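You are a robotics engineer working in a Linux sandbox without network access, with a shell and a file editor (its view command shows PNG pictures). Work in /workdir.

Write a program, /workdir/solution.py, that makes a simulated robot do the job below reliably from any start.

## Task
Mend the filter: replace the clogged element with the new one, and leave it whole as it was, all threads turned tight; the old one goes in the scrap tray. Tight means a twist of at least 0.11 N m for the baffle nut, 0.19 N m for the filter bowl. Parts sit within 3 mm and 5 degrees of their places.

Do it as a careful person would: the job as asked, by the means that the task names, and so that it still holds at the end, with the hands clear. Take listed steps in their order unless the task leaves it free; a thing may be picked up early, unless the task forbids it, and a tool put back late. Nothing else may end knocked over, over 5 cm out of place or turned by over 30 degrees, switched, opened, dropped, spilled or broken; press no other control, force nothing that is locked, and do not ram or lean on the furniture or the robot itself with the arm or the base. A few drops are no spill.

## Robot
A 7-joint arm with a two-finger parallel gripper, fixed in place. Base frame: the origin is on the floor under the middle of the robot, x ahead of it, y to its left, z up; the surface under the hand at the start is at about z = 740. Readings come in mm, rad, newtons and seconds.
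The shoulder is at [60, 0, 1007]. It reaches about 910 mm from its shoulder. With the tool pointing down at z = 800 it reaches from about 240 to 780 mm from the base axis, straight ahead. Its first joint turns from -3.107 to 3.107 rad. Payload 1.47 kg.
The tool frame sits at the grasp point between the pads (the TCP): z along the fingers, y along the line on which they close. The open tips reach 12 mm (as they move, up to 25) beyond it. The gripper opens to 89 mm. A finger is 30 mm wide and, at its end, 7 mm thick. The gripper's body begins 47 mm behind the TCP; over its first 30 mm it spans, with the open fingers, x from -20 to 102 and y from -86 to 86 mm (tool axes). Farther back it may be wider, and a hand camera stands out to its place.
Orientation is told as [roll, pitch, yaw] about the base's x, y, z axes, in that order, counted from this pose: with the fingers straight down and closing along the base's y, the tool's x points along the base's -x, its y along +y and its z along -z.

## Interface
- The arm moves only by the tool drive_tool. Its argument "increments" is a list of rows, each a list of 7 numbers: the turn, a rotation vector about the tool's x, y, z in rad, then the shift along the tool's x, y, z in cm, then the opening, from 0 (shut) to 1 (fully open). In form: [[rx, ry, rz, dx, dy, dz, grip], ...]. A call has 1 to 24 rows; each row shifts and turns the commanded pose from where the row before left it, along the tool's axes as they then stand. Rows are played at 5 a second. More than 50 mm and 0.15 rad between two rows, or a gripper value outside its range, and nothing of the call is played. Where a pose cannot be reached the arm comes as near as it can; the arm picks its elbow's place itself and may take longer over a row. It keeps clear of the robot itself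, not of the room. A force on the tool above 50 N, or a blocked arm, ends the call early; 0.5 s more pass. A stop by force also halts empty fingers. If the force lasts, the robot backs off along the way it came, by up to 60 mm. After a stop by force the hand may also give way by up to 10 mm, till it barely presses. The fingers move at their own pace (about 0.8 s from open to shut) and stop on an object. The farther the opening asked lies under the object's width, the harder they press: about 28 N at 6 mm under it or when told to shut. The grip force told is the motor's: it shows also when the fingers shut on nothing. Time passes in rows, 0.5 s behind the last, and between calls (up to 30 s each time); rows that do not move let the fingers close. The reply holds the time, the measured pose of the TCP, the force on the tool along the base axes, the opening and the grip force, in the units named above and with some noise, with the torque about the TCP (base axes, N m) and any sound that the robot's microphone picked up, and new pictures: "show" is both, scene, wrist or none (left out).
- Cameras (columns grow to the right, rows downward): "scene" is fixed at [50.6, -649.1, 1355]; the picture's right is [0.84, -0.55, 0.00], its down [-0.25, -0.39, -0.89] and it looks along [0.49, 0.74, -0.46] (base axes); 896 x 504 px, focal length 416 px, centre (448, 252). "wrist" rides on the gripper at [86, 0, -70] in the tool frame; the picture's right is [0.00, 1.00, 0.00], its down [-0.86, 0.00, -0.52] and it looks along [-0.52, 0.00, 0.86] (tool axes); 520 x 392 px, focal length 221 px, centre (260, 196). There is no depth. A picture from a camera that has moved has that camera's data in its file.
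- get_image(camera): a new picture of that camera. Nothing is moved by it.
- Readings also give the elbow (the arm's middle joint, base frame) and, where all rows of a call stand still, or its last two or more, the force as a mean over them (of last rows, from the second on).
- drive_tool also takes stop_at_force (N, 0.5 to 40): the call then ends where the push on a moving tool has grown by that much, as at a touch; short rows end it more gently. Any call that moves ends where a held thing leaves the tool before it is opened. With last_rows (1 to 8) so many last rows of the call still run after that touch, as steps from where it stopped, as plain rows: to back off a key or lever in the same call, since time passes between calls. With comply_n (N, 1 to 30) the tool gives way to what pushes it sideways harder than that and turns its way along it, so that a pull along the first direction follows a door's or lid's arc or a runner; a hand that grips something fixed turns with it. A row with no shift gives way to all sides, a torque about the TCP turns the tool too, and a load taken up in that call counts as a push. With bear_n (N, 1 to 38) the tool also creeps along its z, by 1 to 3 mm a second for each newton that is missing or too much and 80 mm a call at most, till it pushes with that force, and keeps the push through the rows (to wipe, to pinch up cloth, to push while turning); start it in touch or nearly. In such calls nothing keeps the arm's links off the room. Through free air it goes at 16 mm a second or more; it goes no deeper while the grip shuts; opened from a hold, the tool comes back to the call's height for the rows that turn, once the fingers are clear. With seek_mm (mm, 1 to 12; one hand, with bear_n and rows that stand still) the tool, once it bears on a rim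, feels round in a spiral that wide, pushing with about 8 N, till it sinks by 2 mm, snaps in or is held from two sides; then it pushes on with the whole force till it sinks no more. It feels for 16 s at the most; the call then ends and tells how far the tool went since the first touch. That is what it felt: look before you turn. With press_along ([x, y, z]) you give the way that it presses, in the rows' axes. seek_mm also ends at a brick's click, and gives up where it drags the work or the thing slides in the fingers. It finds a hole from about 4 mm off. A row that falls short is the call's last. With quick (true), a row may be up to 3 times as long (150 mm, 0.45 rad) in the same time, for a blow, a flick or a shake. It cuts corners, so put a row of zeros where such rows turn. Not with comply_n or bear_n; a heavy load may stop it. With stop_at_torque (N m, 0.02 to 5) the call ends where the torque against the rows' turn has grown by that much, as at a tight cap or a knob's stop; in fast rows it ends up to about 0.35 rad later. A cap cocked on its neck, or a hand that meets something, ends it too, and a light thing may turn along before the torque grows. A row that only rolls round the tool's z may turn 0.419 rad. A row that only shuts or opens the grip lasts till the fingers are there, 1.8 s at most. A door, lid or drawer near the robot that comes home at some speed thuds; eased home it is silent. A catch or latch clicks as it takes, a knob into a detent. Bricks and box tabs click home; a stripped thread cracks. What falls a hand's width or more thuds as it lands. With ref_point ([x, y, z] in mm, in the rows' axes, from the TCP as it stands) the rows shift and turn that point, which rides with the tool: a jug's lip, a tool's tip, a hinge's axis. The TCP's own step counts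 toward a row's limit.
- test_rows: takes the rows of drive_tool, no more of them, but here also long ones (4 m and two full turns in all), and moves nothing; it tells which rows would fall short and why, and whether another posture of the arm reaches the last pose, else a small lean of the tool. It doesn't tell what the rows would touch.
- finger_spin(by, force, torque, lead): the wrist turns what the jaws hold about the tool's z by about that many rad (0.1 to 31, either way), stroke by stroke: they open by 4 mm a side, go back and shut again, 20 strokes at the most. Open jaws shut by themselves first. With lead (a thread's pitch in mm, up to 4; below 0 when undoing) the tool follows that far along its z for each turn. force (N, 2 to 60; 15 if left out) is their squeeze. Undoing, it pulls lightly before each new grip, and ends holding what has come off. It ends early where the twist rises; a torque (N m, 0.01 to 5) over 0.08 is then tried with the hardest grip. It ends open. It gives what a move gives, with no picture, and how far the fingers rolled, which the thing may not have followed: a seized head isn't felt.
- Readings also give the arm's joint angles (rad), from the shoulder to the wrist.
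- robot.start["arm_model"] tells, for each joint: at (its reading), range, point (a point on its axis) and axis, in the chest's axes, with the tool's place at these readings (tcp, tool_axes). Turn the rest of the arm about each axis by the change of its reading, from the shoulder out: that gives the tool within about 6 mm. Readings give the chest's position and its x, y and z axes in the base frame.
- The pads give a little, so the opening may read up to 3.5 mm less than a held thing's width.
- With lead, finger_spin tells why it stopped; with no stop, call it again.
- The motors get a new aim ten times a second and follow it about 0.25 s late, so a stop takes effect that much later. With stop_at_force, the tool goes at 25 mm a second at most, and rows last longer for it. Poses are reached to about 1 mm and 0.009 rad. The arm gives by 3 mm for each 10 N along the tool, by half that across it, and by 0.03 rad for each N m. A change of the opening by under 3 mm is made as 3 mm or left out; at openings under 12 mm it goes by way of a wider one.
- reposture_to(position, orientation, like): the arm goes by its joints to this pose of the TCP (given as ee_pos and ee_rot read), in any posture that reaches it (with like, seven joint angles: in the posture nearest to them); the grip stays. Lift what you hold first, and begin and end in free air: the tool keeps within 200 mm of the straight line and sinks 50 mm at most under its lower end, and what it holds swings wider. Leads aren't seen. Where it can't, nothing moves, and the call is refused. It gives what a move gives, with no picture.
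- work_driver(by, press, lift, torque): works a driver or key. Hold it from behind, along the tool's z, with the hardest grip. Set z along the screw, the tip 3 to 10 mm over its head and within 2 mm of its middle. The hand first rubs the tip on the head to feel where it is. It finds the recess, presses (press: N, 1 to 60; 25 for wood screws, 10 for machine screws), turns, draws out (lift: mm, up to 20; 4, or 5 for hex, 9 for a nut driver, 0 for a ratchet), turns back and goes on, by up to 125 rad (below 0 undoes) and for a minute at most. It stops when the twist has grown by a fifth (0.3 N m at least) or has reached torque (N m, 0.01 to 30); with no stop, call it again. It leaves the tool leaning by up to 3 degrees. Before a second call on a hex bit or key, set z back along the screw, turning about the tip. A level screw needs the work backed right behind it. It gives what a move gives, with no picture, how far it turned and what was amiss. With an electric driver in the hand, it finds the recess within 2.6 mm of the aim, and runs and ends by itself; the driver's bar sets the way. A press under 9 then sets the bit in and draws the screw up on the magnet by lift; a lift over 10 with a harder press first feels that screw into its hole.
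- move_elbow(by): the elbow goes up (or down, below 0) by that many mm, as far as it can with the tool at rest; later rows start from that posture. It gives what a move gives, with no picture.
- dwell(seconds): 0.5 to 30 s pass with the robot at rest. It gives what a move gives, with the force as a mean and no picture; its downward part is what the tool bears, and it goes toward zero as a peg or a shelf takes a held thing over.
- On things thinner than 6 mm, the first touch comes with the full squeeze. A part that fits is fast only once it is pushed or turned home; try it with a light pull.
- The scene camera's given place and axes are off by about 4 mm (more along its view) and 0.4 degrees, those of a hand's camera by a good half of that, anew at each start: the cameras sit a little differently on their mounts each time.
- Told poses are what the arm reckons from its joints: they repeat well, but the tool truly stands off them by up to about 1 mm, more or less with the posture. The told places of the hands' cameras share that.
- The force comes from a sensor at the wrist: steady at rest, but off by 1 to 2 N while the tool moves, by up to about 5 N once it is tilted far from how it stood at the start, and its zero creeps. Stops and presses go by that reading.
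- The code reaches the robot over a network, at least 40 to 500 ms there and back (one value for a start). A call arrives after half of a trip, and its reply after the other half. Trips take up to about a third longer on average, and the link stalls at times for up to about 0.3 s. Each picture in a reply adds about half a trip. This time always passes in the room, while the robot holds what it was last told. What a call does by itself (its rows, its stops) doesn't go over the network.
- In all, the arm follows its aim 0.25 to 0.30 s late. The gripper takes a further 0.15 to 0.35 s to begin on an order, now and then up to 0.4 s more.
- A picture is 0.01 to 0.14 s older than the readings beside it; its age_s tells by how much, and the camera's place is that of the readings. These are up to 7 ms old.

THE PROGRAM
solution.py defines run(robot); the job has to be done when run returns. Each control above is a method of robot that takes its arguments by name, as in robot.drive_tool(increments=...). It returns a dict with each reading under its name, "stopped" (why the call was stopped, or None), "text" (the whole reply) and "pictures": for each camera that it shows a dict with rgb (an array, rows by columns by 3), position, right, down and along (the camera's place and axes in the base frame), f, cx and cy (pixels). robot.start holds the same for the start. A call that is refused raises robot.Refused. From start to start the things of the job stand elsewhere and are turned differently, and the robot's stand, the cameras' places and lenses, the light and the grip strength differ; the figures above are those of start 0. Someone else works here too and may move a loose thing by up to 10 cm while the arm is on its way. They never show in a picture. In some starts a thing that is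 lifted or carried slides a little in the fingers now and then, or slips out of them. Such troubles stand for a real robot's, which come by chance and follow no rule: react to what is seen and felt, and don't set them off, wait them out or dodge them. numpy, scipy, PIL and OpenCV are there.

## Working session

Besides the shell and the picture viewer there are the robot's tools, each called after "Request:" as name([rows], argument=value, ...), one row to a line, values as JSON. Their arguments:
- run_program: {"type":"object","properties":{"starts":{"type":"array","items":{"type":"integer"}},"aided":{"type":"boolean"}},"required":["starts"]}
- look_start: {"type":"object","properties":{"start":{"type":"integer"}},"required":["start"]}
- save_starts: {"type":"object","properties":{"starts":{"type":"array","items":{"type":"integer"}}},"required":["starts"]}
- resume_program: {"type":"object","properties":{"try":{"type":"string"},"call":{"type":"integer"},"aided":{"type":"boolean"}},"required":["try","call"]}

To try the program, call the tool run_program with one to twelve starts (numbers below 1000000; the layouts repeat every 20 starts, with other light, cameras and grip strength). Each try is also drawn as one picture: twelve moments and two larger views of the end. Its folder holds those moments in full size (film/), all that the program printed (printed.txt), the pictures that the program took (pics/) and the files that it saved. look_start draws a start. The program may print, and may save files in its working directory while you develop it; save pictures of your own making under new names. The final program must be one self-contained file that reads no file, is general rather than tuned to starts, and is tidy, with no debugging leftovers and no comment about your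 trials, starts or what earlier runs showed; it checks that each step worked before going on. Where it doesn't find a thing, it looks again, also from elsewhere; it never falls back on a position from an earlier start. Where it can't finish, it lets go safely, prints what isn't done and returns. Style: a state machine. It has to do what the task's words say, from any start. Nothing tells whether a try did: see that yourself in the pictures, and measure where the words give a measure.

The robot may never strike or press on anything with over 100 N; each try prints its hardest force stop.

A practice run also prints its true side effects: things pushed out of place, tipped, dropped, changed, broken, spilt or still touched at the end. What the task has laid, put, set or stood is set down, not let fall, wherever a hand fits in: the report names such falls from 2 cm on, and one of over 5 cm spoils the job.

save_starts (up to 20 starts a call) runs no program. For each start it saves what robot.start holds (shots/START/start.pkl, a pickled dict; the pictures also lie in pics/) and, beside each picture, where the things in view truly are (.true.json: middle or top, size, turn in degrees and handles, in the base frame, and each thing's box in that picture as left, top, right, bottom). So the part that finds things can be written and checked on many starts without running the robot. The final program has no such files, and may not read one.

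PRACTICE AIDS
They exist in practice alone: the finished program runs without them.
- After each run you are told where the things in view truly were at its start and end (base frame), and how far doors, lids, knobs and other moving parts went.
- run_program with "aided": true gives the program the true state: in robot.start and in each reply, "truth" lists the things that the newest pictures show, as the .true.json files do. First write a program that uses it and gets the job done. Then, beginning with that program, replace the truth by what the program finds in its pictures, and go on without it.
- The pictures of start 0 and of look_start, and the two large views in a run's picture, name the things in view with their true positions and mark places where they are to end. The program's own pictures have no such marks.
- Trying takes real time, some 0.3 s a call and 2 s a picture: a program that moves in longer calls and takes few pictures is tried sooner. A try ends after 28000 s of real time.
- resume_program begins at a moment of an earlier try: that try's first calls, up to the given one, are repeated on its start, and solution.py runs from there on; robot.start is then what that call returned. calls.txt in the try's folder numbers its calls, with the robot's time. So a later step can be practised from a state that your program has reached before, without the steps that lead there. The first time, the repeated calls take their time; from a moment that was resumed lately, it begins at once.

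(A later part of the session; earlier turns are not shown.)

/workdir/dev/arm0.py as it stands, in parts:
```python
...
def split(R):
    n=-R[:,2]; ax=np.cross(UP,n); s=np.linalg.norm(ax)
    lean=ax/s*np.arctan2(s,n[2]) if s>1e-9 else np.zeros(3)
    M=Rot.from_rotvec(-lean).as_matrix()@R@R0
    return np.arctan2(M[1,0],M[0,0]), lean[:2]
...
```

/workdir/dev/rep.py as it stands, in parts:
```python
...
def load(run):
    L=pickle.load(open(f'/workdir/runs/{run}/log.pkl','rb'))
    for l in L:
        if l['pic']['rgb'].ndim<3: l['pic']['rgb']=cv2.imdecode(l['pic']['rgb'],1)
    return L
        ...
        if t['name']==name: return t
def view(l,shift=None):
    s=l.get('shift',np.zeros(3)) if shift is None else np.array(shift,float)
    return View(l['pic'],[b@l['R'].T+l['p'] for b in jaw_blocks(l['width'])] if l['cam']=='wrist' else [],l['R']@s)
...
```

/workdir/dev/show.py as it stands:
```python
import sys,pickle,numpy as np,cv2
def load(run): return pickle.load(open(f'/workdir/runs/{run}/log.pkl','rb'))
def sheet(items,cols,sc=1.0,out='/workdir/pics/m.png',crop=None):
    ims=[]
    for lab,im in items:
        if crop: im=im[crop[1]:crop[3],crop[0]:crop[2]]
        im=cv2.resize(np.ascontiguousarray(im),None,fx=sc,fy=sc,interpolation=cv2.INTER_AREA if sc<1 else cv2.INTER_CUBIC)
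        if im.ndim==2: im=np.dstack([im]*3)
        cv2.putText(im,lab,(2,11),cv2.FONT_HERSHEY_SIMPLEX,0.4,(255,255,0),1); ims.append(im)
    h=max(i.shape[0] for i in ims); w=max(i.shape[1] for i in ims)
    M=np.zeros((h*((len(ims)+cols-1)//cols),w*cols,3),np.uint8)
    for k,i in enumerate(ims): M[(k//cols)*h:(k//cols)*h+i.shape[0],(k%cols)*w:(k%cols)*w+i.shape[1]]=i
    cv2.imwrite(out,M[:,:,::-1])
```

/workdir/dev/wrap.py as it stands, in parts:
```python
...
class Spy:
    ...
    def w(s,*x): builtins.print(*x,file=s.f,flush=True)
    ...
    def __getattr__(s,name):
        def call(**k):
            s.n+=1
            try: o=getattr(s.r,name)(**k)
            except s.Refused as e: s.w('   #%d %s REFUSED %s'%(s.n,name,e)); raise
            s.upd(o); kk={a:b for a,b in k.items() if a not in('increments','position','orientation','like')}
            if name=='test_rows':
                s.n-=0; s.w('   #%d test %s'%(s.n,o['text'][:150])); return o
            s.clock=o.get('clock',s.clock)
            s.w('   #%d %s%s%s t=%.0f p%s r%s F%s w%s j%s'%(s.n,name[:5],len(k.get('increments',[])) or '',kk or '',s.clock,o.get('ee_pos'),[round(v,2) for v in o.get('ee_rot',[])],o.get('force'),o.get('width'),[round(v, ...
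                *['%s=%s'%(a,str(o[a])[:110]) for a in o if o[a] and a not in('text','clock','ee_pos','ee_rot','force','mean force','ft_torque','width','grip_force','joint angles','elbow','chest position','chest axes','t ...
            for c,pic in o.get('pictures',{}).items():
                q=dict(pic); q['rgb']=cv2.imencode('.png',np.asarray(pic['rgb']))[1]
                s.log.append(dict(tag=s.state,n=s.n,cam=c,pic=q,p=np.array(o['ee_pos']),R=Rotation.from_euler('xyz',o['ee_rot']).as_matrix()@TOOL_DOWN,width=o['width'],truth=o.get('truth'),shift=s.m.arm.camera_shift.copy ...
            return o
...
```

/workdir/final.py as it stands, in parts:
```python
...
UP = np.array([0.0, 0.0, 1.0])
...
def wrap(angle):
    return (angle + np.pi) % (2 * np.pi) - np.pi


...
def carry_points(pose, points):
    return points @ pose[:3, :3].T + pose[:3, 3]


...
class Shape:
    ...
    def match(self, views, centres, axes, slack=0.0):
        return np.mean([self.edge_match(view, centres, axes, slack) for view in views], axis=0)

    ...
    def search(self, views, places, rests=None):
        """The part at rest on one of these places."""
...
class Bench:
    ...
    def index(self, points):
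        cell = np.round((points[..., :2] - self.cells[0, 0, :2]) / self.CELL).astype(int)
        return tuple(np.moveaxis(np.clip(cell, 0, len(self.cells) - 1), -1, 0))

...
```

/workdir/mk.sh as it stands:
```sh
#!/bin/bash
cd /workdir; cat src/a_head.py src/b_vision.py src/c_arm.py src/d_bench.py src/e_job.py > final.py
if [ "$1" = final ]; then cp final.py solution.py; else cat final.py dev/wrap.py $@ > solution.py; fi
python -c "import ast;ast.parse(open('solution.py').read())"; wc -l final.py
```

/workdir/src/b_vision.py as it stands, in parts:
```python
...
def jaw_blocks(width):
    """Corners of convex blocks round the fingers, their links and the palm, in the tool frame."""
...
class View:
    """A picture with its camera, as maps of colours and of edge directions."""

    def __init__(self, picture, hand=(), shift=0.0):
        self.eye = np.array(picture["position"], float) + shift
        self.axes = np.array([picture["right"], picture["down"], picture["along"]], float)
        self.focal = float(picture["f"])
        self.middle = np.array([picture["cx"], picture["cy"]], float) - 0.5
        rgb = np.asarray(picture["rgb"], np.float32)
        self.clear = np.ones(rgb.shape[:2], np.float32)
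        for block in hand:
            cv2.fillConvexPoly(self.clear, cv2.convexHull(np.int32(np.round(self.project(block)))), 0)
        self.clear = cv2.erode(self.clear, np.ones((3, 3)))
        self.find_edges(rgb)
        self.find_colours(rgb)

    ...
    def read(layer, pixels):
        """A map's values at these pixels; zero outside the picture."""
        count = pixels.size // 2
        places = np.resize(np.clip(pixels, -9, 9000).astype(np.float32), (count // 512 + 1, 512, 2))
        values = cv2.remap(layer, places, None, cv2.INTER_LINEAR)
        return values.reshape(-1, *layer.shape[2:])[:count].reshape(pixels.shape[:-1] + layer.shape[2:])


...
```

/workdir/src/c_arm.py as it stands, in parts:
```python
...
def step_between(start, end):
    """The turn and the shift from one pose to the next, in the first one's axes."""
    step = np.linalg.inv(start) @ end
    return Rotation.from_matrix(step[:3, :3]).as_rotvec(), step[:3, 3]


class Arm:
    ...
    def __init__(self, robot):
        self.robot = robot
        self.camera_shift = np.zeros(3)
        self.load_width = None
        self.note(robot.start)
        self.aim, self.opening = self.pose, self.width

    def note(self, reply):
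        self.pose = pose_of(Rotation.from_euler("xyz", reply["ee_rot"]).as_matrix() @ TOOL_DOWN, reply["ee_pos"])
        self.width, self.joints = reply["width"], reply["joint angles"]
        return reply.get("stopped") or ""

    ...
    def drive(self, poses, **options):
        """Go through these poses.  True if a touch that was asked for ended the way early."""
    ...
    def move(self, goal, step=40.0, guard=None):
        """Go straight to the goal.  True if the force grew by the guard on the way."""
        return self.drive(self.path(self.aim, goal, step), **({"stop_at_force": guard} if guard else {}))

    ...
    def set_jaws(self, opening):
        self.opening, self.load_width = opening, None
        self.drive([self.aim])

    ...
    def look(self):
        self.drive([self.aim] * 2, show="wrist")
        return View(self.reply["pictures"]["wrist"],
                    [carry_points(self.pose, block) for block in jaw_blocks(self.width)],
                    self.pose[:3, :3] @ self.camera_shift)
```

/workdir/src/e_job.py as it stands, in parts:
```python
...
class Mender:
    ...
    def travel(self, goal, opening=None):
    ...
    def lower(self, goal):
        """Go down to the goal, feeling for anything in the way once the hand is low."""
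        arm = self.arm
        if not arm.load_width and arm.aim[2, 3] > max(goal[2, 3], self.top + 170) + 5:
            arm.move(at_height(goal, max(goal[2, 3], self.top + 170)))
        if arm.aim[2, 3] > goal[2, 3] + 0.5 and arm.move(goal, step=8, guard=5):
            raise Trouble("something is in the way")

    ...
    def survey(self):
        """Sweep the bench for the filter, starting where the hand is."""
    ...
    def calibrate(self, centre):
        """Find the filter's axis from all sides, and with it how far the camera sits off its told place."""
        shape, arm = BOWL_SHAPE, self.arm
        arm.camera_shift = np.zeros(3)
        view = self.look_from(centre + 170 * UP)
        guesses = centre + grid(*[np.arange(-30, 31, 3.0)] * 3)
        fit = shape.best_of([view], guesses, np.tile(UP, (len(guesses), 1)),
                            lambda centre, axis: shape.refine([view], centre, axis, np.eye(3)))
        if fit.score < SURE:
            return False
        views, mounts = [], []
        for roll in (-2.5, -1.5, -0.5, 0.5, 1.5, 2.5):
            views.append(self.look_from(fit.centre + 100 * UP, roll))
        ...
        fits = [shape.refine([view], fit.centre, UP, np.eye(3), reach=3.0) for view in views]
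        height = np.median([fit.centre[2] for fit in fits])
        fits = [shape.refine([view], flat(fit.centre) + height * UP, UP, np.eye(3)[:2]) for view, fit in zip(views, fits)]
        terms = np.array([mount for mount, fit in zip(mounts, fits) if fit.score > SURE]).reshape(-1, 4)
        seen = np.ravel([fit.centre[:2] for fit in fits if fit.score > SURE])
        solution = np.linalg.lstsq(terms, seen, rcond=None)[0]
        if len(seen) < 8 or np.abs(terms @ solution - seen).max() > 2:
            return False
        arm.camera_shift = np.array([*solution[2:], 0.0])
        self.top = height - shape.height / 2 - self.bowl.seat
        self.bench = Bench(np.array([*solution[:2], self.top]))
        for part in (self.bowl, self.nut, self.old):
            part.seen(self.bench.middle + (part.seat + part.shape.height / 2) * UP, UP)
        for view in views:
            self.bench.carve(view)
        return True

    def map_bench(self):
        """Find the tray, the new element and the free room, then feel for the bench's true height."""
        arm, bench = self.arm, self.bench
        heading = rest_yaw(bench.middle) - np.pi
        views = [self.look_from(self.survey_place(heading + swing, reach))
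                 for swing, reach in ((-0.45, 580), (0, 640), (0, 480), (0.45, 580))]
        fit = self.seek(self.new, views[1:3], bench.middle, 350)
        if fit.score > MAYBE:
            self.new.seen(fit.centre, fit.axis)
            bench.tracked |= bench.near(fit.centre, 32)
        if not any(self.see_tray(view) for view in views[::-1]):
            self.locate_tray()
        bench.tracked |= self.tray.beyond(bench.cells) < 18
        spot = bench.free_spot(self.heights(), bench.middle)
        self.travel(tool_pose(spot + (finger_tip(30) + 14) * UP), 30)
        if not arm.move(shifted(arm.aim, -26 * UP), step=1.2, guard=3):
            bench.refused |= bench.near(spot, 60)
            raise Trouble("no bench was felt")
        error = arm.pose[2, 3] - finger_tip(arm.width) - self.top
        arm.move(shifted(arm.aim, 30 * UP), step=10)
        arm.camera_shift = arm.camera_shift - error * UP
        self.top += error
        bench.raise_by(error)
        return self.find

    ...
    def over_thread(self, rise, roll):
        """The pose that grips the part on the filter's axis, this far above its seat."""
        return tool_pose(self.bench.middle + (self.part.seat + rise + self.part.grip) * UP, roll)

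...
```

Request:
run_program(starts=[1,2,3,7,10,13], aided=true)

```text
start 1: the program ran to its end; ended at 922 s after 212 calls; force stops 0; side effects: none; picture: runs/020_start1/film.png
truly, at the start (base frame, mm): new element middle [400.0, 171.0, 759.0], turned 117.0 degrees; baffle nut middle [550.0, 200.0, 846.0], turned -90.0 degrees; filter bowl middle [550.0, 200.0, 838.0], turned -90.0 degrees; clogged element middle [550.0, 200.0, 819.0], turned -90.0 degrees; scrap top [545.0, 400.0, 744.0], turned -90.0 degrees
truly, at the end (base frame, mm): new element middle [550.0, 200.0, 819.0], turned 115.0 degrees; baffle nut middle [550.0, 200.0, 846.0], turned -161.0 degrees; filter bowl middle [550.0, 200.0, 838.0], turned 38.0 degrees; clogged element middle [547.0, 400.0, 763.0], turned -111.0 degrees; scrap top [545.0, 400.0, 744.0], turned -90.0 degrees; scrap tray middle [545.0, 400.0, 755.0], turned -90.0 degrees
The filter is mended and tight, and the clogged element is in the scrap tray.

start 2: the program ran to its end; ended at 910 s after 224 calls; force stops 0; side effects: none; picture: runs/020_start2/film.png
truly, at the start (base frame, mm): new element middle [719.0, 26.0, 759.0], turned -151.0 degrees; baffle nut middle [650.0, -50.0, 846.0], turned -90.0 degrees; filter bowl middle [650.0, -50.0, 838.0], turned -90.0 degrees; clogged element middle [650.0, -50.0, 819.0], turned -90.0 degrees; scrap top [645.0, 150.0, 744.0], turned -90.0 degrees
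truly, at the end (base frame, mm): new element middle [650.0, -50.0, 819.0], turned -23.0 degrees; baffle nut middle [650.0, -50.0, 846.0], turned -140.0 degrees; filter bowl middle [650.0, -50.0, 838.0], turned -131.0 degrees; clogged element middle [644.0, 151.0, 763.0], turned -75.0 degrees; scrap top [645.0, 150.0, 744.0], turned -90.0 degrees; scrap tray middle [645.0, 150.0, 755.0], turned -90.0 degrees; leaflet middle [887.0, 74.0, 873.0], turned -85.0 degrees
baffle nut: it slipped out of the fingers
The filter is mended and tight, and the clogged element is in the scrap tray.

start 3: the program ran to its end; ended at 928 s after 222 calls; force stops 0; side effects: none; picture: runs/020_start3/film.png
truly, at the start (base frame, mm): new element middle [485.0, 250.0, 759.0], turned 96.0 degrees; baffle nut middle [424.0, 495.0, 846.0], turned -45.0 degrees; filter bowl middle [424.0, 495.0, 838.0], turned -45.0 degrees; clogged element middle [424.0, 495.0, 819.0], turned -45.0 degrees; scrap top [279.0, 633.0, 744.0], turned -45.0 degrees; gripper finger middle [670.0, 249.0, 770.0], turned -45.0 degrees
truly, at the end (base frame, mm): new element middle [425.0, 495.0, 819.0], turned 120.0 degrees; baffle nut middle [424.0, 495.0, 846.0], turned 62.0 degrees; filter bowl middle [424.0, 495.0, 838.0], turned 92.0 degrees; clogged element middle [282.0, 633.0, 763.0], turned -113.0 degrees; scrap top [279.0, 633.0, 744.0], turned -45.0 degrees; scrap tray middle [279.0, 633.0, 755.0], turned -45.0 degrees; leaflet middle [553.0, 630.0, 873.0], turned -38.0 degrees
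The filter is mended and tight, and the clogged element is in the scrap tray.

start 7: the program ran to its end; ended at 1155 s after 298 calls; force stops 0; side effects: none; picture: runs/020_start7/film.png
truly, at the start (base frame, mm): new element middle [494.0, 327.0, 759.0], turned 119.0 degrees; baffle nut middle [650.0, 250.0, 846.0], turned -90.0 degrees; filter bowl middle [650.0, 250.0, 838.0], turned -90.0 degrees; clogged element middle [650.0, 250.0, 819.0], turned -90.0 degrees; scrap top [645.0, 450.0, 744.0], turned -90.0 degrees
truly, at the end (base frame, mm): new element middle [650.0, 250.0, 819.0], turned 132.0 degrees; baffle nut middle [650.0, 250.0, 846.0], turned 32.0 degrees; filter bowl middle [650.0, 250.0, 838.0], turned -129.0 degrees; clogged element middle [647.0, 449.0, 763.0], turned -101.0 degrees; scrap top [645.0, 450.0, 744.0], turned -90.0 degrees; scrap tray middle [645.0, 450.0, 755.0], turned -90.0 degrees
new element: it slipped out of the fingers
filter bowl: it slipped out of the fingers
The filter is mended and tight, and the clogged element is in the scrap tray.

start 10: the program ran to its end; ended at 1018 s after 230 calls; force stops 0; side effects: none; picture: runs/020_start10/film.png
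truly, at the start (base frame, mm): new element middle [608.0, 300.0, 759.0], turned -78.0 degrees; baffle nut middle [550.0, 200.0, 846.0], turned -90.0 degrees; filter bowl middle [550.0, 200.0, 838.0], turned -90.0 degrees; clogged element middle [550.0, 200.0, 819.0], turned -90.0 degrees; scrap top [447.0, 158.0, 744.0], turned -77.0 degrees; scrap tray middle [447.0, 158.0, 755.0], turned -77.0 degrees
truly, at the end (base frame, mm): new element middle [550.0, 200.0, 819.0], turned -83.0 degrees; baffle nut middle [550.0, 200.0, 846.0], turned -146.0 degrees; filter bowl middle [550.0, 200.0, 838.0], turned 58.0 degrees; clogged element middle [449.0, 161.0, 763.0], turned -98.0 degrees; scrap top [447.0, 158.0, 744.0], turned -77.0 degrees; scrap tray middle [447.0, 158.0, 755.0], turned -77.0 degrees
filter bowl: something is in the way
filter bowl: it slipped out of the fingers
The filter is mended and tight, and the clogged element is in the scrap tray.

start 13: the program ran to its end; ended at 913 s after 228 calls; force stops 0; side effects: none; picture: runs/020_start13/film.png
truly, at the start (base frame, mm): new element middle [503.0, 67.0, 759.0], turned -158.0 degrees; baffle nut middle [600.0, 250.0, 846.0], turned -90.0 degrees; filter bowl middle [600.0, 250.0, 838.0], turned -90.0 degrees; clogged element middle [600.0, 250.0, 819.0], turned -90.0 degrees; scrap top [595.0, 450.0, 744.0], turned -90.0 degrees
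truly, at the end (base frame, mm): new element middle [600.0, 251.0, 819.0], turned -138.0 degrees; baffle nut middle [600.0, 250.0, 846.0], turned 28.0 degrees; filter bowl middle [600.0, 250.0, 838.0], turned -160.0 degrees; clogged element middle [595.0, 454.0, 763.0], turned -114.0 degrees; scrap top [595.0, 450.0, 744.0], turned -90.0 degrees; scrap tray middle [595.0, 450.0, 755.0], turned -90.0 degrees
new element: it is no longer where it was
new element: it slipped out of the fingers
The filter is mended and tight, and the clogged element is in the scrap tray.
```

```bash
cd /workdir && cat > dev/sm.py <<'E'
import sys,re
for r in sys.argv[1:]:
    print('=====',r); out=''
    for l in open(f'/workdir/runs/{r}/trace.txt'):
        l=l.rstrip()
        if l.startswith('STATE'):
            m=re.match(r'STATE (\w+):(\S*) ?(\S*) .*t=(\d+)',l); out+=(' | ' if m[1]!='find' else '\n')+m[1]+(':'+m[2]+'@'+m[4] if m[1]=='find' else '')
        elif l.startswith('TROUBLE'): out+=' !!'+l[8:]
        elif l.startswith('  CAL'): out+=l[1:].replace('  ',' ')
        elif l.startswith('  MAP'): out+=' '+l[2:50]
        elif l.startswith('  LOAD'):
            m=re.search(r'LOAD (\[.*?\]).*foot (\[.*?\]) ?(err \[.*\])?',l); out+=' L%s f%s %s'%(m[1].split()[-1].strip(']') or m[1],m[2].strip('] ').split()[-1],re.sub(' +',' ',m[3] or ''))
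        elif l.startswith('  seek'): out+=' '+re.search(r'\] (-?\d\.\d\d)',l)[1][1:]
        elif l.startswith('  CONFIRM'):
            m=re.search(r"array\(\[(.*?)\]\), (\[.*?\]), ([\d.]+), '(.*)'",l); out+=' C'+('None' if not m else re.sub(' +',' ','(%s)%s %s'%(','.join('%.0f'%float(x) for x in m[1].split(',')),'' if m[2]=='[0.0, 0.0, 1.0]' else m[2],m[4].replace(' tilt 0',''))))
        elif ' finge' in l:
            m=re.search(r'fingers rolled=(\S+)',l); s=re.search(r'stopped=(.{0,40})',l); out+=' S'+(m[1] if m else '')+('"%s"'%s[1] if s else '')
        elif l.startswith('END'): out+='\n'+l
        elif l.startswith('Traceback') or 'REFUSED' in l: out+='\n'+l
    print(out)
E
python dev/sm.py 020_start2 020_start7 020_start10 020_start13
```

```text
===== 020_start2
 | survey CAL True [646.3 -46.6 838. ] [651.9 -48.3 741.9] [4.2 0.7 0. ] err [1.9 1.7 1.9] tilt 0 | map_bench .36 MAP top 740.0 shift [4.2 0.7 1.9] tray [645.  15
find:filter@69 .40 .49 .44 C(652,-48,838) err [ 1.5 1.7 -0.4] | unscrew S-12.584"it has come off its thread and is still " | lift | set_down
find:filter@176 .45 .55 .49 C(508,-73,790) err [1.9 1.3 0. ]
find:baffle@185 .84 .79 .72 C(652,-49,846) err [1.6 1.4 0.5] | unscrew S-15.708 S-12.566 S-9.425"it has come off its thread and is still " | lift | set_down
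find:baffle@411 .90 .94 .88 C(603,-198,748) err [1.8 1.5 0.5]
find:clogged@420 .50 .25 .39 C(652,-48,819) err [1.9 1.6 0. ] | pick_up | lift | bin
find:clogged@458 .63 .44 .36 C(645,152,763)[0.01, 0.02, 1.0] err [ 0.7 1.3 -0. ]
find:new@469 .62 .70 .62 C(720,28,759) err [0.5 2.2 0. ] | pick_up | lift | fit L25.2 f59.1 err [-0.8 1.5 -1.9] L24.7 f6.8 err [ 0.1 0.5 -2.2] L25.2 f-2.5 err [-0.4 1.3 -2.5]
find:new@522 .62 .63 .65 C(652,-48,819) err [ 1.6 2.2 -0.2]
find:baffle@531 .92 .89 .85 C(603,-198,748) err [1.6 1.3 0.5] | pick_up | lift | fit !!it slipped out of the fingers | recover
find:baffle@562 .92 .94 .89 C(615,-174,748) err [1.7 1.2 0.5] | pick_up | lift | fit L20.4 f22.5 err [0.4 1.1 1. ] L20.9 f7.6 err [0.3 1.2 0.1] | start_thread | tighten S16.755 S15.708 S1.082"the twist at the wrist rose to the torqu"
find:baffle@761 .73 .77 .66 C(652,-48,846) err [1.5 1.6 0.3]
find:filter@772 .43 .60 .52 C(508,-73,790) err [2. 1.2 0. ] | pick_up | lift | fit L37.4 f76.5 err [-0.3 1.6 0.5] L37.4 f4.8 err [0.1 1.5 0.8] | start_thread | tighten S7.767"the twist at the wrist rose to the torqu"
find:filter@879 .42 .53 .47 C(652,-48,838) err [1.7 1.6 0. ]
find:clogged@888 .65 .42 .30 C(645,153,764)[0.01, 0.01, 1.0] err [0.8 1.7 0.7]
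END t=910 cpu 55
===== 020_start7
 | survey CAL True [653. 250.8 838. ] [650.2 250.9 742.4] [-2.5 -0.1 0. ] err [0.2 0.9 2.4] tilt 0 | map_bench .62 MAP top 739.9 shift [-2.5 -0.1  2.5] tray [645. 
find:filter@86 .42 .44 .43 C(650,251,838) err [0.5 1. 0.3] | unscrew S-12.409 S-3.142"it has come off its thread and is still " | lift | set_down
find:filter@214 .50 .48 .48 C(507,222,790) err [ 0.8 1.1 -0.1]
find:baffle@224 .78 .84 .71 C(650,251,846) err [-0. 0.8 0.4] | unscrew S-15.708 S-12.392 S-12.566"it has come off its thread and is still " | lift | set_down
find:baffle@460 .88 .06 .94 C(631,92,748) err [-0.6 0.9 0.4]
find:clogged@470 .51 .60 .52 C(650,251,819) err [-0. 0.9 -0.1] | pick_up | lift | bin
find:clogged@509 .61 .70 .39 C(647,450,764)[0.0, 0.01, 1.0] err [-0.1 1.4 1. ]
find:new@523 .67 .72 .64 C(494,328,759) err [ 0.1 0.7 -0.1] | pick_up | lift | fit !!it slipped out of the fingers | recover
find:new@555 .12 .15 CNone .48 .54 .51 .51 C(550,400,754)[0.3, -0.95, 0.0] err [ 0.1 0.5 -0.1] tilt 90 | pick_up | lift | set_down
find:new@611 .68 .72 .65 C(500,377,759) err [ 0.4 0.8 -0.1] tilt 180 | pick_up | lift | fit L23.2 f61.2 err [0.8 0.5 0.1] L22.7 f0.6 err [0.2 0.4 0.5]
find:new@657 .55 .68 .60 C(650,252,820) err [-0. 1.7 0.8] tilt 180
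find:baffle@666 .95 .05 .96 C(632,92,748) err [-0.5 0.8 0.4] | pick_up | lift | fit L21.7 f24.2 err [ 0.1 -0.1 0.6] L22.2 f7. err [-0. 0.1 1.4] | start_thread | tighten S16.581 S15.533 S1.1"the twist at the wrist rose to the torqu"
find:baffle@871 .78 .74 .62 C(650,251,847) err [0.1 0.7 0.7]
find:filter@882 .51 .48 .49 C(506,222,790) err [ 0.5 0.8 -0.1] | pick_up | lift | fit !!it slipped out of the fingers | recover
find:filter@922 .08 .09 CNone .38 .31 .40 .34 C(366,130,766)[1.0, 0.07, -0.01] err [ 0.2 0.5 -0.1] tilt 91 | pick_up | lift | set_down
find:filter@1012 .45 .50 .47 C(442,131,790) err [-0.1 0.8 -0.1] | pick_up | lift | fit L[-0.4  0.  34. ] f82. err [ 0.7 -0.3 -0.1] L[-0.4  0.  34. ] f4.3 err [ 0.1 -0.1 0.2] | start_thread | tighten S7.906"the twist at the wrist rose to the torqu"
find:filter@1120 .44 .40 .41 C(651,251,839)[-0.0, 0.0, 1.0] err [0.7 1.2 0.9]
find:clogged@1130 .64 .69 .42 C(647,450,764)[0.0, 0.02, 1.0] err [0. 1.4 0.6]
END t=1155 cpu 83
===== 020_start10
 | survey CAL True [551.9 197.9 838. ] [551.3 198.4 740. ] [ 0.5 -0.5 0. ] err [ 1.3 -1.6 0. ] tilt 0 | map_bench .67 MAP top 740.5 shift [ 0.5 -0.5 -0.5] tray [449.5
find:filter@88 .42 .43 .42 C(552,198,838) err [ 1.5 -1.7 0.5] | unscrew S-12.235 S-6.824"it has come off its thread and is still " | lift | set_down !!something is in the way | recover | set_down !!it slipped out of the fingers | recover
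find:filter@249 .40 .60 .47 C(566,-24,766)[-0.87, 0.5, -0.01] err [ 1. -1.6 0.5] tilt 91 | pick_up | lift | set_down
find:filter@290 .45 .55 .49 C(507,-2,790) err [ 1.2 -1.4 0.5]
find:baffle@304 .72 .77 .69 C(551,198,847) err [ 1. -1.7 0.6] | unscrew S-15.882 S-15.708 S-6.283"it has come off its thread and is still " | lift | set_down
find:baffle@523 .93 .87 .85 C(517,352,749) err [ 0.8 -1.9 1. ]
find:clogged@534 .44 .39 .43 C(551,198,820) err [ 1.1 -1.7 0.6] | pick_up | lift | bin
find:clogged@575 .70 .62 .39 C(450,160,764)[0.01, 0.02, 1.0] err [ 0.9 -1.4 1. ]
find:new@588 .67 .67 .64 C(610,298,760) err [ 1.5 -1.7 0.5] | pick_up | lift | fit L23.5 f60.3 err [ 0.1 -0.2 0.8] L23.5 f6.5 err [ 0.2 -0.3 1. ] L23.5 f0.1 err [-0. 0.1 0.6]
find:new@646 .59 .65 .59 C(551,199,820) err [ 1.4 -1.2 0.9]
find:baffle@655 .87 .91 .85 C(517,352,749) err [ 0.8 -1.8 1. ] | pick_up | lift | fit L18.6 f26.1 err [-0.2 -0.7 4.1] L22.1 f6.5 err [ 1.8 -1.4 1.5] | start_thread | tighten S16.232 S15.708 S1.466"the twist at the wrist rose to the torqu"
find:baffle@860 .69 .73 .68 C(551,198,847) err [ 1.1 -1.7 1. ]
find:filter@872 .45 .57 .50 C(507,-3,790) err [ 1.3 -1.6 0.5] | pick_up | lift | fit L32.6 f82.5 err [-0.4 -0.4 2. ] L32.6 f7.8 err [ 0.3 -1.2 2.3] | start_thread | tighten S8.447"the twist at the wrist rose to the torqu"
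find:filter@985 .43 .43 .42 C(551,198,838) err [ 1.4 -1.7 0.3]
find:clogged@997 .66 .61 .37 C(450,160,764)[-0.0, 0.01, 1.0] err [ 1.2 -1.4 1.2]
END t=1017 cpu 61
===== 020_start13
 | survey CAL True [600.2 251.5 838. ] [599.5 251.5 740.4] [-0.1 -0.6 0. ] err [-0.5 1.5 0.4] tilt 0 | map_bench .58 MAP top 740.2 shift [-0.1 -0.6  0.1] tray [594.9
find:filter@73 .38 .46 .42 C(600,252,838) err [-0.5 1.5 0.2] | unscrew S-12.584"it has come off its thread and is still " | lift | set_down
find:filter@177 .53 .48 .50 C(454,228,790) err [-0.2 1. 0.2]
find:baffle@186 .84 .85 .77 C(599,251,846) err [-0.9 1.4 0.5] | unscrew S-15.708 S-12.566 S-12.566"it has come off its thread and is still " | lift | set_down
find:baffle@419 .02 .10 .04 C(631,103,749) err [-0.4 2. 0.7]
find:clogged@428 .52 .58 .56 C(599,252,820) err [-0.7 1.6 0.5] | pick_up | lift | bin
find:clogged@464 .68 .68 .51 C(594,456,763)[0.01, 0.0, 1.0] err [-0.8 1.8 0.2]
find:new@476 .74 .75 .73 C(502,69,759) err [-0.9 2. 0.2] | pick_up !!it is no longer where it was | recover
find:new@494 .65 .76 .68 C(408,68,759) err [-0.8 2.1 0.2] | pick_up | lift | fit !!it slipped out of the fingers | recover
find:new@521 .65 .75 .70 C(406,66,759) err [-0.8 1.4 0.2] | pick_up | lift | fit L22.2 f60.5 err [-1.1 0.2 0.7] L22.2 f7.1 err [-0.9 -0.4 0.3] L22.2 f0. err [-1.3 -0.8 0.2]
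find:new@559 .61 .68 .63 C(599,252,820) err [-0.6 1.1 1.1]
find:baffle@568 .98 .09 .02 C(630,103,749) err [-0.5 2. 0.7] | pick_up | lift | fit L21.5 f22. err [ 0.4 -0.3 -0.3] L[ 0.1  0.  21. ] f6.1 err [-0.4 -0.1 0.8] | start_thread | tighten S16.406 S15.708 S1.1"the twist at the wrist rose to the torqu"
find:baffle@766 .77 .76 .68 C(599,251,847) err [-0.6 1.4 0.7]
find:filter@776 .50 .51 .50 C(454,228,790) err [0. 1.2 0.2] | pick_up | lift | fit L34.9 f81.9 err [ 0.2 -0.7 0.1] L34.4 f7.4 err [ 0.5 -0.5 0.6] | start_thread | tighten S8.343"the twist at the wrist rose to the torqu"
find:filter@882 .43 .49 .45 C(600,252,838) err [-0.4 1.6 0.4]
find:clogged@892 .67 .69 .51 C(594,456,763) err [-0.5 1.7 0.4]
END t=913 cpu 57
```

```bash
cd /workdir/dev && cat > t7.py <<'E'
from rep import *
for r in ('020_start2','020_start10'):
    L=load(r); a=np.array([(np.array(l['pic']['position'])-l['p'])@l['R'] for l in L]); print(r,a.mean(0),a.std(0))
E
python t7.py; cat > inj_touch.py <<'E'
def inject(spy,m):
    arm=m.arm
    m.survey(); m.map_bench()
    spy.w('axis',m.bench.middle, 'true',spy.T['filter bowl']['centre'])
    for roll in (-2.2,-1.4,-0.63,0.0,0.94,1.57,2.3):
        m.travel(m.over_thread(30,roll),70); m.lower(m.over_thread(0,roll))
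        arm.drive([arm.aim]*3); f0=np.array(arm.reply['mean force'] if 'mean force' in arm.reply else arm.reply['force']); p0=arm.pose[:3,3].copy()
        arm.set_jaws(0); arm.drive([arm.aim]*3); f1=np.array(arm.reply['mean force'] if 'mean force' in arm.reply else arm.reply['force']); p1=arm.pose[:3,3].copy()
        y=arm.pose[:3,1]; c=np.array(spy.T['filter bowl']['centre'])
        spy.w('ROLL %.2f y %s Fy %.2f moved %.2f  before-axis %.2f after-axis %.2f after-true %.2f w %.1f'%(roll,np.round(y[:2],2).tolist(),(f1-f0)@y,(p1-p0)@y,(p0-m.bench.middle)@y,(p1-m.bench.middle)@y,(p1-c)@y,arm.width),np.round((f1-f0)@arm.pose[:3,:3],1))
        arm.set_jaws(70)
    spy.w(arm.reply['text'])
E
cd ..; ./mk.sh dev/inj_touch.py
```

```text
020_start2 [ 86.32  -0.56 -70.58] [0.7  0.81 0.16]
020_start10 [ 85.83   0.86 -70.53] [0.96 0.71 0.23]
1163 final.py
```

Request:
run_program(starts=[2,10,13], aided=true)

```text
start 2: the program ran to its end; ended at 153 s after 86 calls; force stops 0; side effects: none; picture: runs/021_start2/film.png
truly, at the start (base frame, mm): new element middle [719.0, 26.0, 759.0], turned -151.0 degrees; baffle nut middle [650.0, -50.0, 846.0], turned -90.0 degrees; filter bowl middle [650.0, -50.0, 838.0], turned -90.0 degrees; clogged element middle [650.0, -50.0, 819.0], turned -90.0 degrees; scrap top [645.0, 150.0, 744.0], turned -90.0 degrees
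truly, at the end (base frame, mm): new element middle [719.0, 26.0, 759.0], turned -151.0 degrees; baffle nut middle [650.0, -50.0, 846.0], turned -90.0 degrees; filter bowl middle [650.0, -50.0, 838.0], turned -90.0 degrees; clogged element middle [650.0, -50.0, 819.0], turned -90.0 degrees; scrap top [645.0, 150.0, 744.0], turned -90.0 degrees; scrap tray middle [645.0, 150.0, 755.0], turned -90.0 degrees; leaflet middle [887.0, 74.0, 873.0], turned -85.0 degrees; gripper finger middle [650.0, -398.0, 770.0], turned -90.0 degrees; knurled nut middle [725.0, -395.0, 755.0], turned -90.0 degrees

start 10: the program ran to its end; ended at 182 s after 93 calls; force stops 0; side effects: none; picture: runs/021_start10/film.png
truly, at the start (base frame, mm): new element middle [608.0, 300.0, 759.0], turned -78.0 degrees; baffle nut middle [550.0, 200.0, 846.0], turned -90.0 degrees; filter bowl middle [550.0, 200.0, 838.0], turned -90.0 degrees; clogged element middle [550.0, 200.0, 819.0], turned -90.0 degrees; scrap top [447.0, 158.0, 744.0], turned -77.0 degrees; scrap tray middle [447.0, 158.0, 755.0], turned -77.0 degrees
truly, at the end (base frame, mm): new element middle [608.0, 300.0, 759.0], turned -78.0 degrees; baffle nut middle [550.0, 200.0, 846.0], turned -90.0 degrees; filter bowl middle [550.0, 200.0, 838.0], turned -90.0 degrees; clogged element middle [550.0, 200.0, 819.0], turned -90.0 degrees; scrap top [447.0, 158.0, 744.0], turned -77.0 degrees; scrap tray middle [447.0, 158.0, 755.0], turned -77.0 degrees; leaflet middle [826.0, 110.0, 873.0], turned -80.0 degrees; gripper finger middle [550.0, -148.0, 770.0], turned -90.0 degrees; knurled nut middle [625.0, -145.0, 755.0], turned -90.0 degrees

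start 13: the program ran to its end; ended at 152 s after 88 calls; force stops 0; side effects: none; picture: runs/021_start13/film.png
truly, at the start (base frame, mm): new element middle [503.0, 67.0, 759.0], turned -158.0 degrees; baffle nut middle [600.0, 250.0, 846.0], turned -90.0 degrees; filter bowl middle [600.0, 250.0, 838.0], turned -90.0 degrees; clogged element middle [600.0, 250.0, 819.0], turned -90.0 degrees; scrap top [595.0, 450.0, 744.0], turned -90.0 degrees
truly, at the end (base frame, mm): new element middle [503.0, 67.0, 759.0], turned -158.0 degrees; baffle nut middle [600.0, 250.0, 846.0], turned -90.0 degrees; filter bowl middle [600.0, 250.0, 838.0], turned -90.0 degrees; clogged element middle [600.0, 250.0, 819.0], turned -90.0 degrees; scrap top [595.0, 450.0, 744.0], turned -90.0 degrees; scrap tray middle [595.0, 450.0, 755.0], turned -90.0 degrees; leaflet middle [912.0, 230.0, 873.0], turned -100.0 degrees; gripper finger middle [600.0, -98.0, 770.0], turned -90.0 degrees; knurled nut middle [675.0, -95.0, 755.0], turned -90.0 degrees
```

```bash
cd /workdir && for s in 2 10 13; do grep -E "^(ROLL|axis)" runs/021_start$s/trace.txt; done; tail -22 runs/021_start13/trace.txt | cut -c1-200 | head -20
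cd dev; cat > t7.py <<'E'
from rep import *
for r in ('020_start2','020_start10'):
    L=load(r); a=np.array([(np.array(l['pic']['position'])-l['p']-l['R']@[86,0,-70]) for l in L]); print(r,a.mean(0),a.std(0)); print(a[::6].T)
    b=np.array([Rotation.from_matrix(np.array([l['pic']['right'],l['pic']['down'],l['pic']['along']])@l['R']).as_rotvec() for l in L]); print(b.std(0)*1000)
E
python t7.py
```

```text
axis [651.9 -48.3 740.2] true [650.0, -50.0, 838.0]
ROLL -2.20 y [0.86, 0.51] Fy -2.51 moved -1.13  before-axis -1.11 after-axis -2.24 after-true 0.93 w 49.7 [-0.5 -2.5 -0.5]
ROLL -1.40 y [0.97, -0.25] Fy -0.14 moved -0.63  before-axis -0.52 after-axis -1.15 after-true 0.41 w 49.7 [ 0.1 -0.1 -0. ]
ROLL -0.63 y [0.52, -0.85] Fy 0.02 moved 0.09  before-axis 0.16 after-axis 0.25 after-true -0.46 w 49.7 [-0.   0.  -0.1]
ROLL 0.00 y [-0.08, -1.0] Fy 0.03 moved 0.51  before-axis 0.38 after-axis 0.90 after-true -0.98 w 49.7 [-0.1  0.  -0. ]
ROLL 0.94 y [-0.85, -0.53] Fy 0.38 moved 0.77  before-axis 0.16 after-axis 0.94 after-true -1.36 w 49.7 [0.  0.4 0. ]
ROLL 1.57 y [-1.0, 0.08] Fy 4.77 moved 0.71  before-axis 0.71 after-axis 1.41 after-true -0.69 w 49.7 [-0.1  4.8 -1.4]
ROLL 2.30 y [-0.69, 0.72] Fy -0.05 moved 0.21  before-axis 0.50 after-axis 0.71 after-true 0.49 w 49.9 [ 0.1 -0.1 -0.1]
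axis [551.2 198.4 740.4] true [550.0, 200.0, 838.0]
ROLL -2.20 y [0.53, 0.85] Fy 3.06 moved 0.69  before-axis -0.19 after-axis 0.49 after-true -0.34 w 49.6 [-0.9  3.1 -0.2]
ROLL -1.40 y [0.98, 0.21] Fy -2.22 moved -0.75  before-axis -0.67 after-axis -1.42 after-true 0.12 w 49.6 [ 0.8 -2.2 -0.6]
ROLL -0.63 y [0.85, -0.53] Fy -3.39 moved -1.63  before-axis -0.82 after-axis -2.45 after-true 0.33 w 49.6 [-0.9 -3.4 -1.1]
ROLL 0.00 y [0.38, -0.93] Fy -2.84 moved -1.19  before-axis -0.58 after-axis -1.77 after-true 0.50 w 50.0 [-0.4 -2.8 -1.9]
ROLL 0.94 y [-0.53, -0.85] Fy -2.72 moved -0.62  before-axis -0.06 after-axis -0.67 after-true 0.26 w 49.6 [ 0.9 -2.7 -0. ]
ROLL 1.57 y [-0.93, -0.38] Fy 0.18 moved 0.45  before-axis -0.31 after-axis 0.14 after-true -0.19 w 50.0 [-0.   0.2  0.1]
ROLL 2.30 y [-0.94, 0.34] Fy 2.57 moved 1.01  before-axis 0.56 after-axis 1.56 after-true -0.34 w 50.0 [ 0.4  2.6 -0.6]
axis [599.5 251.5 740.3] true [600.0, 250.0, 838.0]
ROLL -2.20 y [0.48, 0.88] Fy -2.46 moved -1.82  before-axis 0.29 after-axis -1.53 after-true -0.16 w 49.7 [-0.1 -2.5 -0.8]
ROLL -1.40 y [0.96, 0.26] Fy -2.89 moved -0.92  before-axis 1.15 after-axis 0.23 after-true -0.03 w 49.7 [ 0.2 -2.9 -2.4]
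ROLL -0.63 y [0.87, -0.48] Fy 2.50 moved 0.50  before-axis 0.58 after-axis 1.08 after-true -0.26 w 49.7 [1.3 2.5 0.1]
ROLL 0.00 y [0.42, -0.91] Fy 2.80 moved 1.02  before-axis 0.73 after-axis 1.75 after-true 0.01 w 50.1 [-0.1  2.8 -1.8]
ROLL 0.94 y [-0.48, -0.87] Fy 3.57 moved 1.24  before-axis -0.47 after-axis 0.78 after-true -0.29 w 49.7 [-0.9  3.6 -1.3]
ROLL 1.57 y [-0.9, -0.43] Fy 3.25 moved 0.58  before-axis -0.39 after-axis 0.19 after-true -0.01 w 50.1 [-1.   3.2 -0.9]
ROLL 2.30 y [-0.96, 0.29] Fy -0.20 moved -0.19  before-axis -0.71 after-axis -0.90 after-true -0.02 w 49.7 [-0.  -0.2  0. ]
   #82 drive2 t=143 p[600.0, 251.6, 901.8] r[0.0, -0.01, 2.01] F[-0.5, 0.0, -0.1] w69.9 j[0.9, 0.5, -0.6, 1.6, 0.3, 1.1, 1.4]
   #83 drive6 t=145 p[600.3, 251.6, 902.2] r[0.0, 0.0, 1.28] F[0.1, -0.5, -0.3] w69.9 j[1.0, 0.6, -0.7, 1.6, 0.4, 1.1, 2.0]
   #84 drive4{'stop_at_force': 5} t=147 p[600.1, 251.8, 871.3] r[0.0, 0.0, 1.28] F[-0.5, -0.3, 0.1] w69.9 j[1.0, 0.6, -0.7, 1.6, 0.4, 1.1, 2.0]
   #85 drive3 t=148 p[600.3, 251.6, 871.8] r[0.0, 0.0, 1.28] F[-0.5, -0.4, 0.0] w69.9 j[1.0, 0.6, -0.7, 1.6, 0.4, 1.1, 2.0]
   #86 drive1 t=150 p[600.5, 251.6, 872.0] r[0.0, 0.0, 1.28] F[-0.3, -0.4, -0.1] w49.7 j[1.0, 0.6, -0.7, 1.6, 0.4, 1.1, 2.0]
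   #87 drive3 t=151 p[600.5, 251.6, 872.0] r[0.0, 0.0, 1.28] F[-0.3, -0.4, -0.1] w49.7 j[1.0, 0.6, -0.7, 1.6, 0.4, 1.1, 2.0]
ROLL 2.30 y [-0.96, 0.29] Fy -0.20 moved -0.19  before-axis -0.71 after-axis -0.90 after-true -0.02 w 49.7 [-0.  -0.2  0. ]
   #88 drive1 t=152 p[600.5, 251.6, 872.0] r[0.0, 0.0, 1.28] F[-0.4, -0.3, -0.2] w69.9 j[1.0, 0.6, -0.7, 1.6, 0.4, 1.1, 2.0]
clock: 152.4
ee_pos: [600.5, 251.6, 872.0]
ee_rot: [0.0, 0.0, 1.279]
force: [-0.4, -0.3, -0.2]
mean force: [-0.36, -0.35, -0.07]
ft_torque: [0.05, -0.07, 0.0]
width: 69.9
grip_force: 0.1
joint angles: [0.984, 0.625, -0.698, 1.609, 0.443, 1.072, 2.028]
elbow: [201.2, 151.0, 1221.0]
joints allow a turn about the tool's z of: [1.222, -5.934]
chest position: [0.2, 0.0, 1007.0]
020_start2 [0.87 0.84 0.58] [0.23 0.22 0.16]
[[0.52 1.03 1.01 0.92 0.75 0.61 0.86 0.87 1.17]
 [0.7  1.11 0.51 0.97 0.78 1.09 0.94 0.7  0.56]
 [0.57 0.66 0.67 0.84 0.43 0.73 0.8  0.57 0.67]]
[0.77 0.88 0.68]
020_start10 [ 0.71 -1.25  0.55] [0.27 0.26 0.16]
[[ 0.93  0.75  0.61  0.63  0.65  0.91  0.49  1.13  0.26  0.45]
 [-1.41 -1.23 -1.32 -1.11 -0.84 -1.1  -1.25 -1.32 -1.23 -0.81]
 [ 0.87  0.6   0.73  0.5   0.53  0.26  0.5   0.74  0.57  0.4 ]]
[0.88 0.76 0.75]
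```

```bash
cd /workdir && python - <<'E'
s=open('src/b_vision.py').read()
s=s.replace('''    def __init__(self, picture, hand=(), shift=0.0):
        self.eye = np.array(picture["position"], float) + shift
''','''    def __init__(self, picture, eye, hand):
        self.eye = eye
''')
open('src/b_vision.py','w').write(s)
s=open('src/c_arm.py').read()
s=s.replace('''        self.camera_shift = np.zeros(3)
        self.load_width = None
        self.note(robot.start)
''','''        self.load_width = None
        self.note(robot.start)
        self.camera = carry_points(np.linalg.inv(self.pose), np.array(robot.start["pictures"]["wrist"]["position"]))
''')
s=s.replace('''        return View(self.reply["pictures"]["wrist"],
                    [carry_points(self.pose, block) for block in jaw_blocks(self.width)],
                    self.pose[:3, :3] @ self.camera_shift)''','''        return View(self.reply["pictures"]["wrist"], carry_points(self.pose, self.camera),
                    [carry_points(self.pose, block) for block in jaw_blocks(self.width)])''')
open('src/c_arm.py','w').write(s)
s=open('src/e_job.py').read()
s=s.replace('''        arm.camera_shift = np.zeros(3)
''','')
s=s.replace("arm.camera_shift = np.array([*solution[2:], 0.0])","arm.camera[:2] += solution[2:]")
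s=s.replace("arm.camera_shift = arm.camera_shift - error * UP","arm.camera[2] -= error")
open('src/e_job.py','w').write(s)
s=open('dev/wrap.py').read()
s=s.replace("shift=s.m.arm.camera_shift.copy()","mount=s.m.arm.camera.copy()").replace("m.arm.camera_shift","m.arm.camera-[86,0,-70]")
open('dev/wrap.py','w').write(s)
s=open('dev/rep.py').read()
a=s.index("def view("); b=s.index("SH=")
s=s[:a]+'''def view(l):
    eye=l['p']+l['R']@l['mount'] if 'mount' in l else l['pic']['position']+l['R']@l.get('shift',np.zeros(3))
    return View(l['pic'],eye,[b@l['R'].T+l['p'] for b in jaw_blocks(l['width'])])
'''+s[b:]
open('dev/rep.py','w').write(s)
E
cat > dev/inj_touch.py <<'E'
def inject(spy,m):
    arm=m.arm
    m.survey(); m.map_bench()
    spy.w('axis',np.round(m.bench.middle,2).tolist(), 'true',spy.T['filter bowl']['centre'])
    A=[];b=[]
    for roll in (-2.2,-1.4,-0.63,0.0,0.94,1.57,2.3):
        m.travel(m.over_thread(30,roll),70); g=m.over_thread(10,roll); m.lower(g); e=[]
        def err(g): e.append(np.round(arm.pose[:3,3]-g[:3,3],1).tolist()+[round(1000*np.linalg.norm(step_between(g,arm.pose)[0]))])
        err(g)
        for k in range(2): arm.aim=arm.pose; arm.move(g); err(g)
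        g=m.over_thread(0,roll); arm.move(g,1.2,3); err(g)
        arm.set_jaws(0); arm.drive([arm.aim]*3); p1=arm.pose[:3,3].copy()
        y=arm.pose[:3,1]; A.append(y[:2]); b.append(p1[:2]@y[:2])
        spy.w('ROLL %.2f after-axis %.2f'%(roll,(p1-m.bench.middle)@y),e)
        arm.set_jaws(70)
    x=np.linalg.lstsq(np.array(A),np.array(b),rcond=None)[0]; spy.w('axis by touch - by camera',np.round(x-m.bench.middle[:2],2).tolist())
E
./mk.sh dev/inj_touch.py
```

```text
1161 final.py
```

Request:
run_program(starts=[2,10,13,4], aided=true)

```text
start 2: the program ran to its end; ended at 172 s after 102 calls; force stops 0; side effects: none; picture: runs/022_start2/film.png
truly, at the start (base frame, mm): new element middle [719.0, 26.0, 759.0], turned -151.0 degrees; baffle nut middle [650.0, -50.0, 846.0], turned -90.0 degrees; filter bowl middle [650.0, -50.0, 838.0], turned -90.0 degrees; clogged element middle [650.0, -50.0, 819.0], turned -90.0 degrees; scrap top [645.0, 150.0, 744.0], turned -90.0 degrees
truly, at the end (base frame, mm): new element middle [719.0, 26.0, 759.0], turned -151.0 degrees; baffle nut middle [650.0, -50.0, 846.0], turned -90.0 degrees; filter bowl middle [650.0, -50.0, 838.0], turned -90.0 degrees; clogged element middle [650.0, -50.0, 819.0], turned -90.0 degrees; scrap top [645.0, 150.0, 744.0], turned -90.0 degrees; scrap tray middle [645.0, 150.0, 755.0], turned -90.0 degrees; leaflet middle [887.0, 74.0, 873.0], turned -85.0 degrees; gripper finger middle [650.0, -398.0, 770.0], turned -90.0 degrees; knurled nut middle [725.0, -395.0, 755.0], turned -90.0 degrees

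start 10: the program ran to its end; ended at 202 s after 104 calls; force stops 0; side effects: none; picture: runs/022_start10/film.png
truly, at the start (base frame, mm): new element middle [608.0, 300.0, 759.0], turned -78.0 degrees; baffle nut middle [550.0, 200.0, 846.0], turned -90.0 degrees; filter bowl middle [550.0, 200.0, 838.0], turned -90.0 degrees; clogged element middle [550.0, 200.0, 819.0], turned -90.0 degrees; scrap top [447.0, 158.0, 744.0], turned -77.0 degrees; scrap tray middle [447.0, 158.0, 755.0], turned -77.0 degrees
truly, at the end (base frame, mm): new element middle [608.0, 300.0, 759.0], turned -78.0 degrees; baffle nut middle [550.0, 200.0, 846.0], turned -90.0 degrees; filter bowl middle [550.0, 200.0, 838.0], turned -90.0 degrees; clogged element middle [550.0, 200.0, 819.0], turned -90.0 degrees; scrap top [447.0, 158.0, 744.0], turned -77.0 degrees; scrap tray middle [447.0, 158.0, 755.0], turned -77.0 degrees; leaflet middle [826.0, 110.0, 873.0], turned -80.0 degrees; gripper finger middle [550.0, -148.0, 770.0], turned -90.0 degrees; knurled nut middle [625.0, -145.0, 755.0], turned -90.0 degrees

start 13: the program ran to its end; ended at 171 s after 103 calls; force stops 0; side effects: none; picture: runs/022_start13/film.png
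truly, at the start (base frame, mm): new element middle [503.0, 67.0, 759.0], turned -158.0 degrees; baffle nut middle [600.0, 250.0, 846.0], turned -90.0 degrees; filter bowl middle [600.0, 250.0, 838.0], turned -90.0 degrees; clogged element middle [600.0, 250.0, 819.0], turned -90.0 degrees; scrap top [595.0, 450.0, 744.0], turned -90.0 degrees
truly, at the end (base frame, mm): new element middle [503.0, 67.0, 759.0], turned -158.0 degrees; baffle nut middle [600.0, 250.0, 846.0], turned -90.0 degrees; filter bowl middle [600.0, 250.0, 838.0], turned -90.0 degrees; clogged element middle [600.0, 250.0, 819.0], turned -90.0 degrees; scrap top [595.0, 450.0, 744.0], turned -90.0 degrees; scrap tray middle [595.0, 450.0, 755.0], turned -90.0 degrees; leaflet middle [912.0, 230.0, 873.0], turned -100.0 degrees; gripper finger middle [600.0, -98.0, 770.0], turned -90.0 degrees; knurled nut middle [675.0, -95.0, 755.0], turned -90.0 degrees

start 4: the program ran to its end; ended at 179 s after 102 calls; force stops 0; side effects: none; picture: runs/022_start4/film.png
truly, at the start (base frame, mm): new element middle [671.0, 61.0, 759.0], turned 142.0 degrees; baffle nut middle [600.0, 200.0, 846.0], turned -90.0 degrees; filter bowl middle [600.0, 200.0, 838.0], turned -90.0 degrees; clogged element middle [600.0, 200.0, 819.0], turned -90.0 degrees; scrap top [595.0, 400.0, 744.0], turned -90.0 degrees; scrap tray middle [595.0, 400.0, 755.0], turned -90.0 degrees
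truly, at the end (base frame, mm): new element middle [671.0, 61.0, 759.0], turned 142.0 degrees; baffle nut middle [600.0, 200.0, 846.0], turned -90.0 degrees; filter bowl middle [600.0, 200.0, 838.0], turned -90.0 degrees; clogged element middle [600.0, 200.0, 819.0], turned -90.0 degrees; scrap top [595.0, 400.0, 744.0], turned -90.0 degrees; scrap tray middle [595.0, 400.0, 755.0], turned -90.0 degrees; leaflet middle [900.0, 132.0, 873.0], turned -81.0 degrees
```

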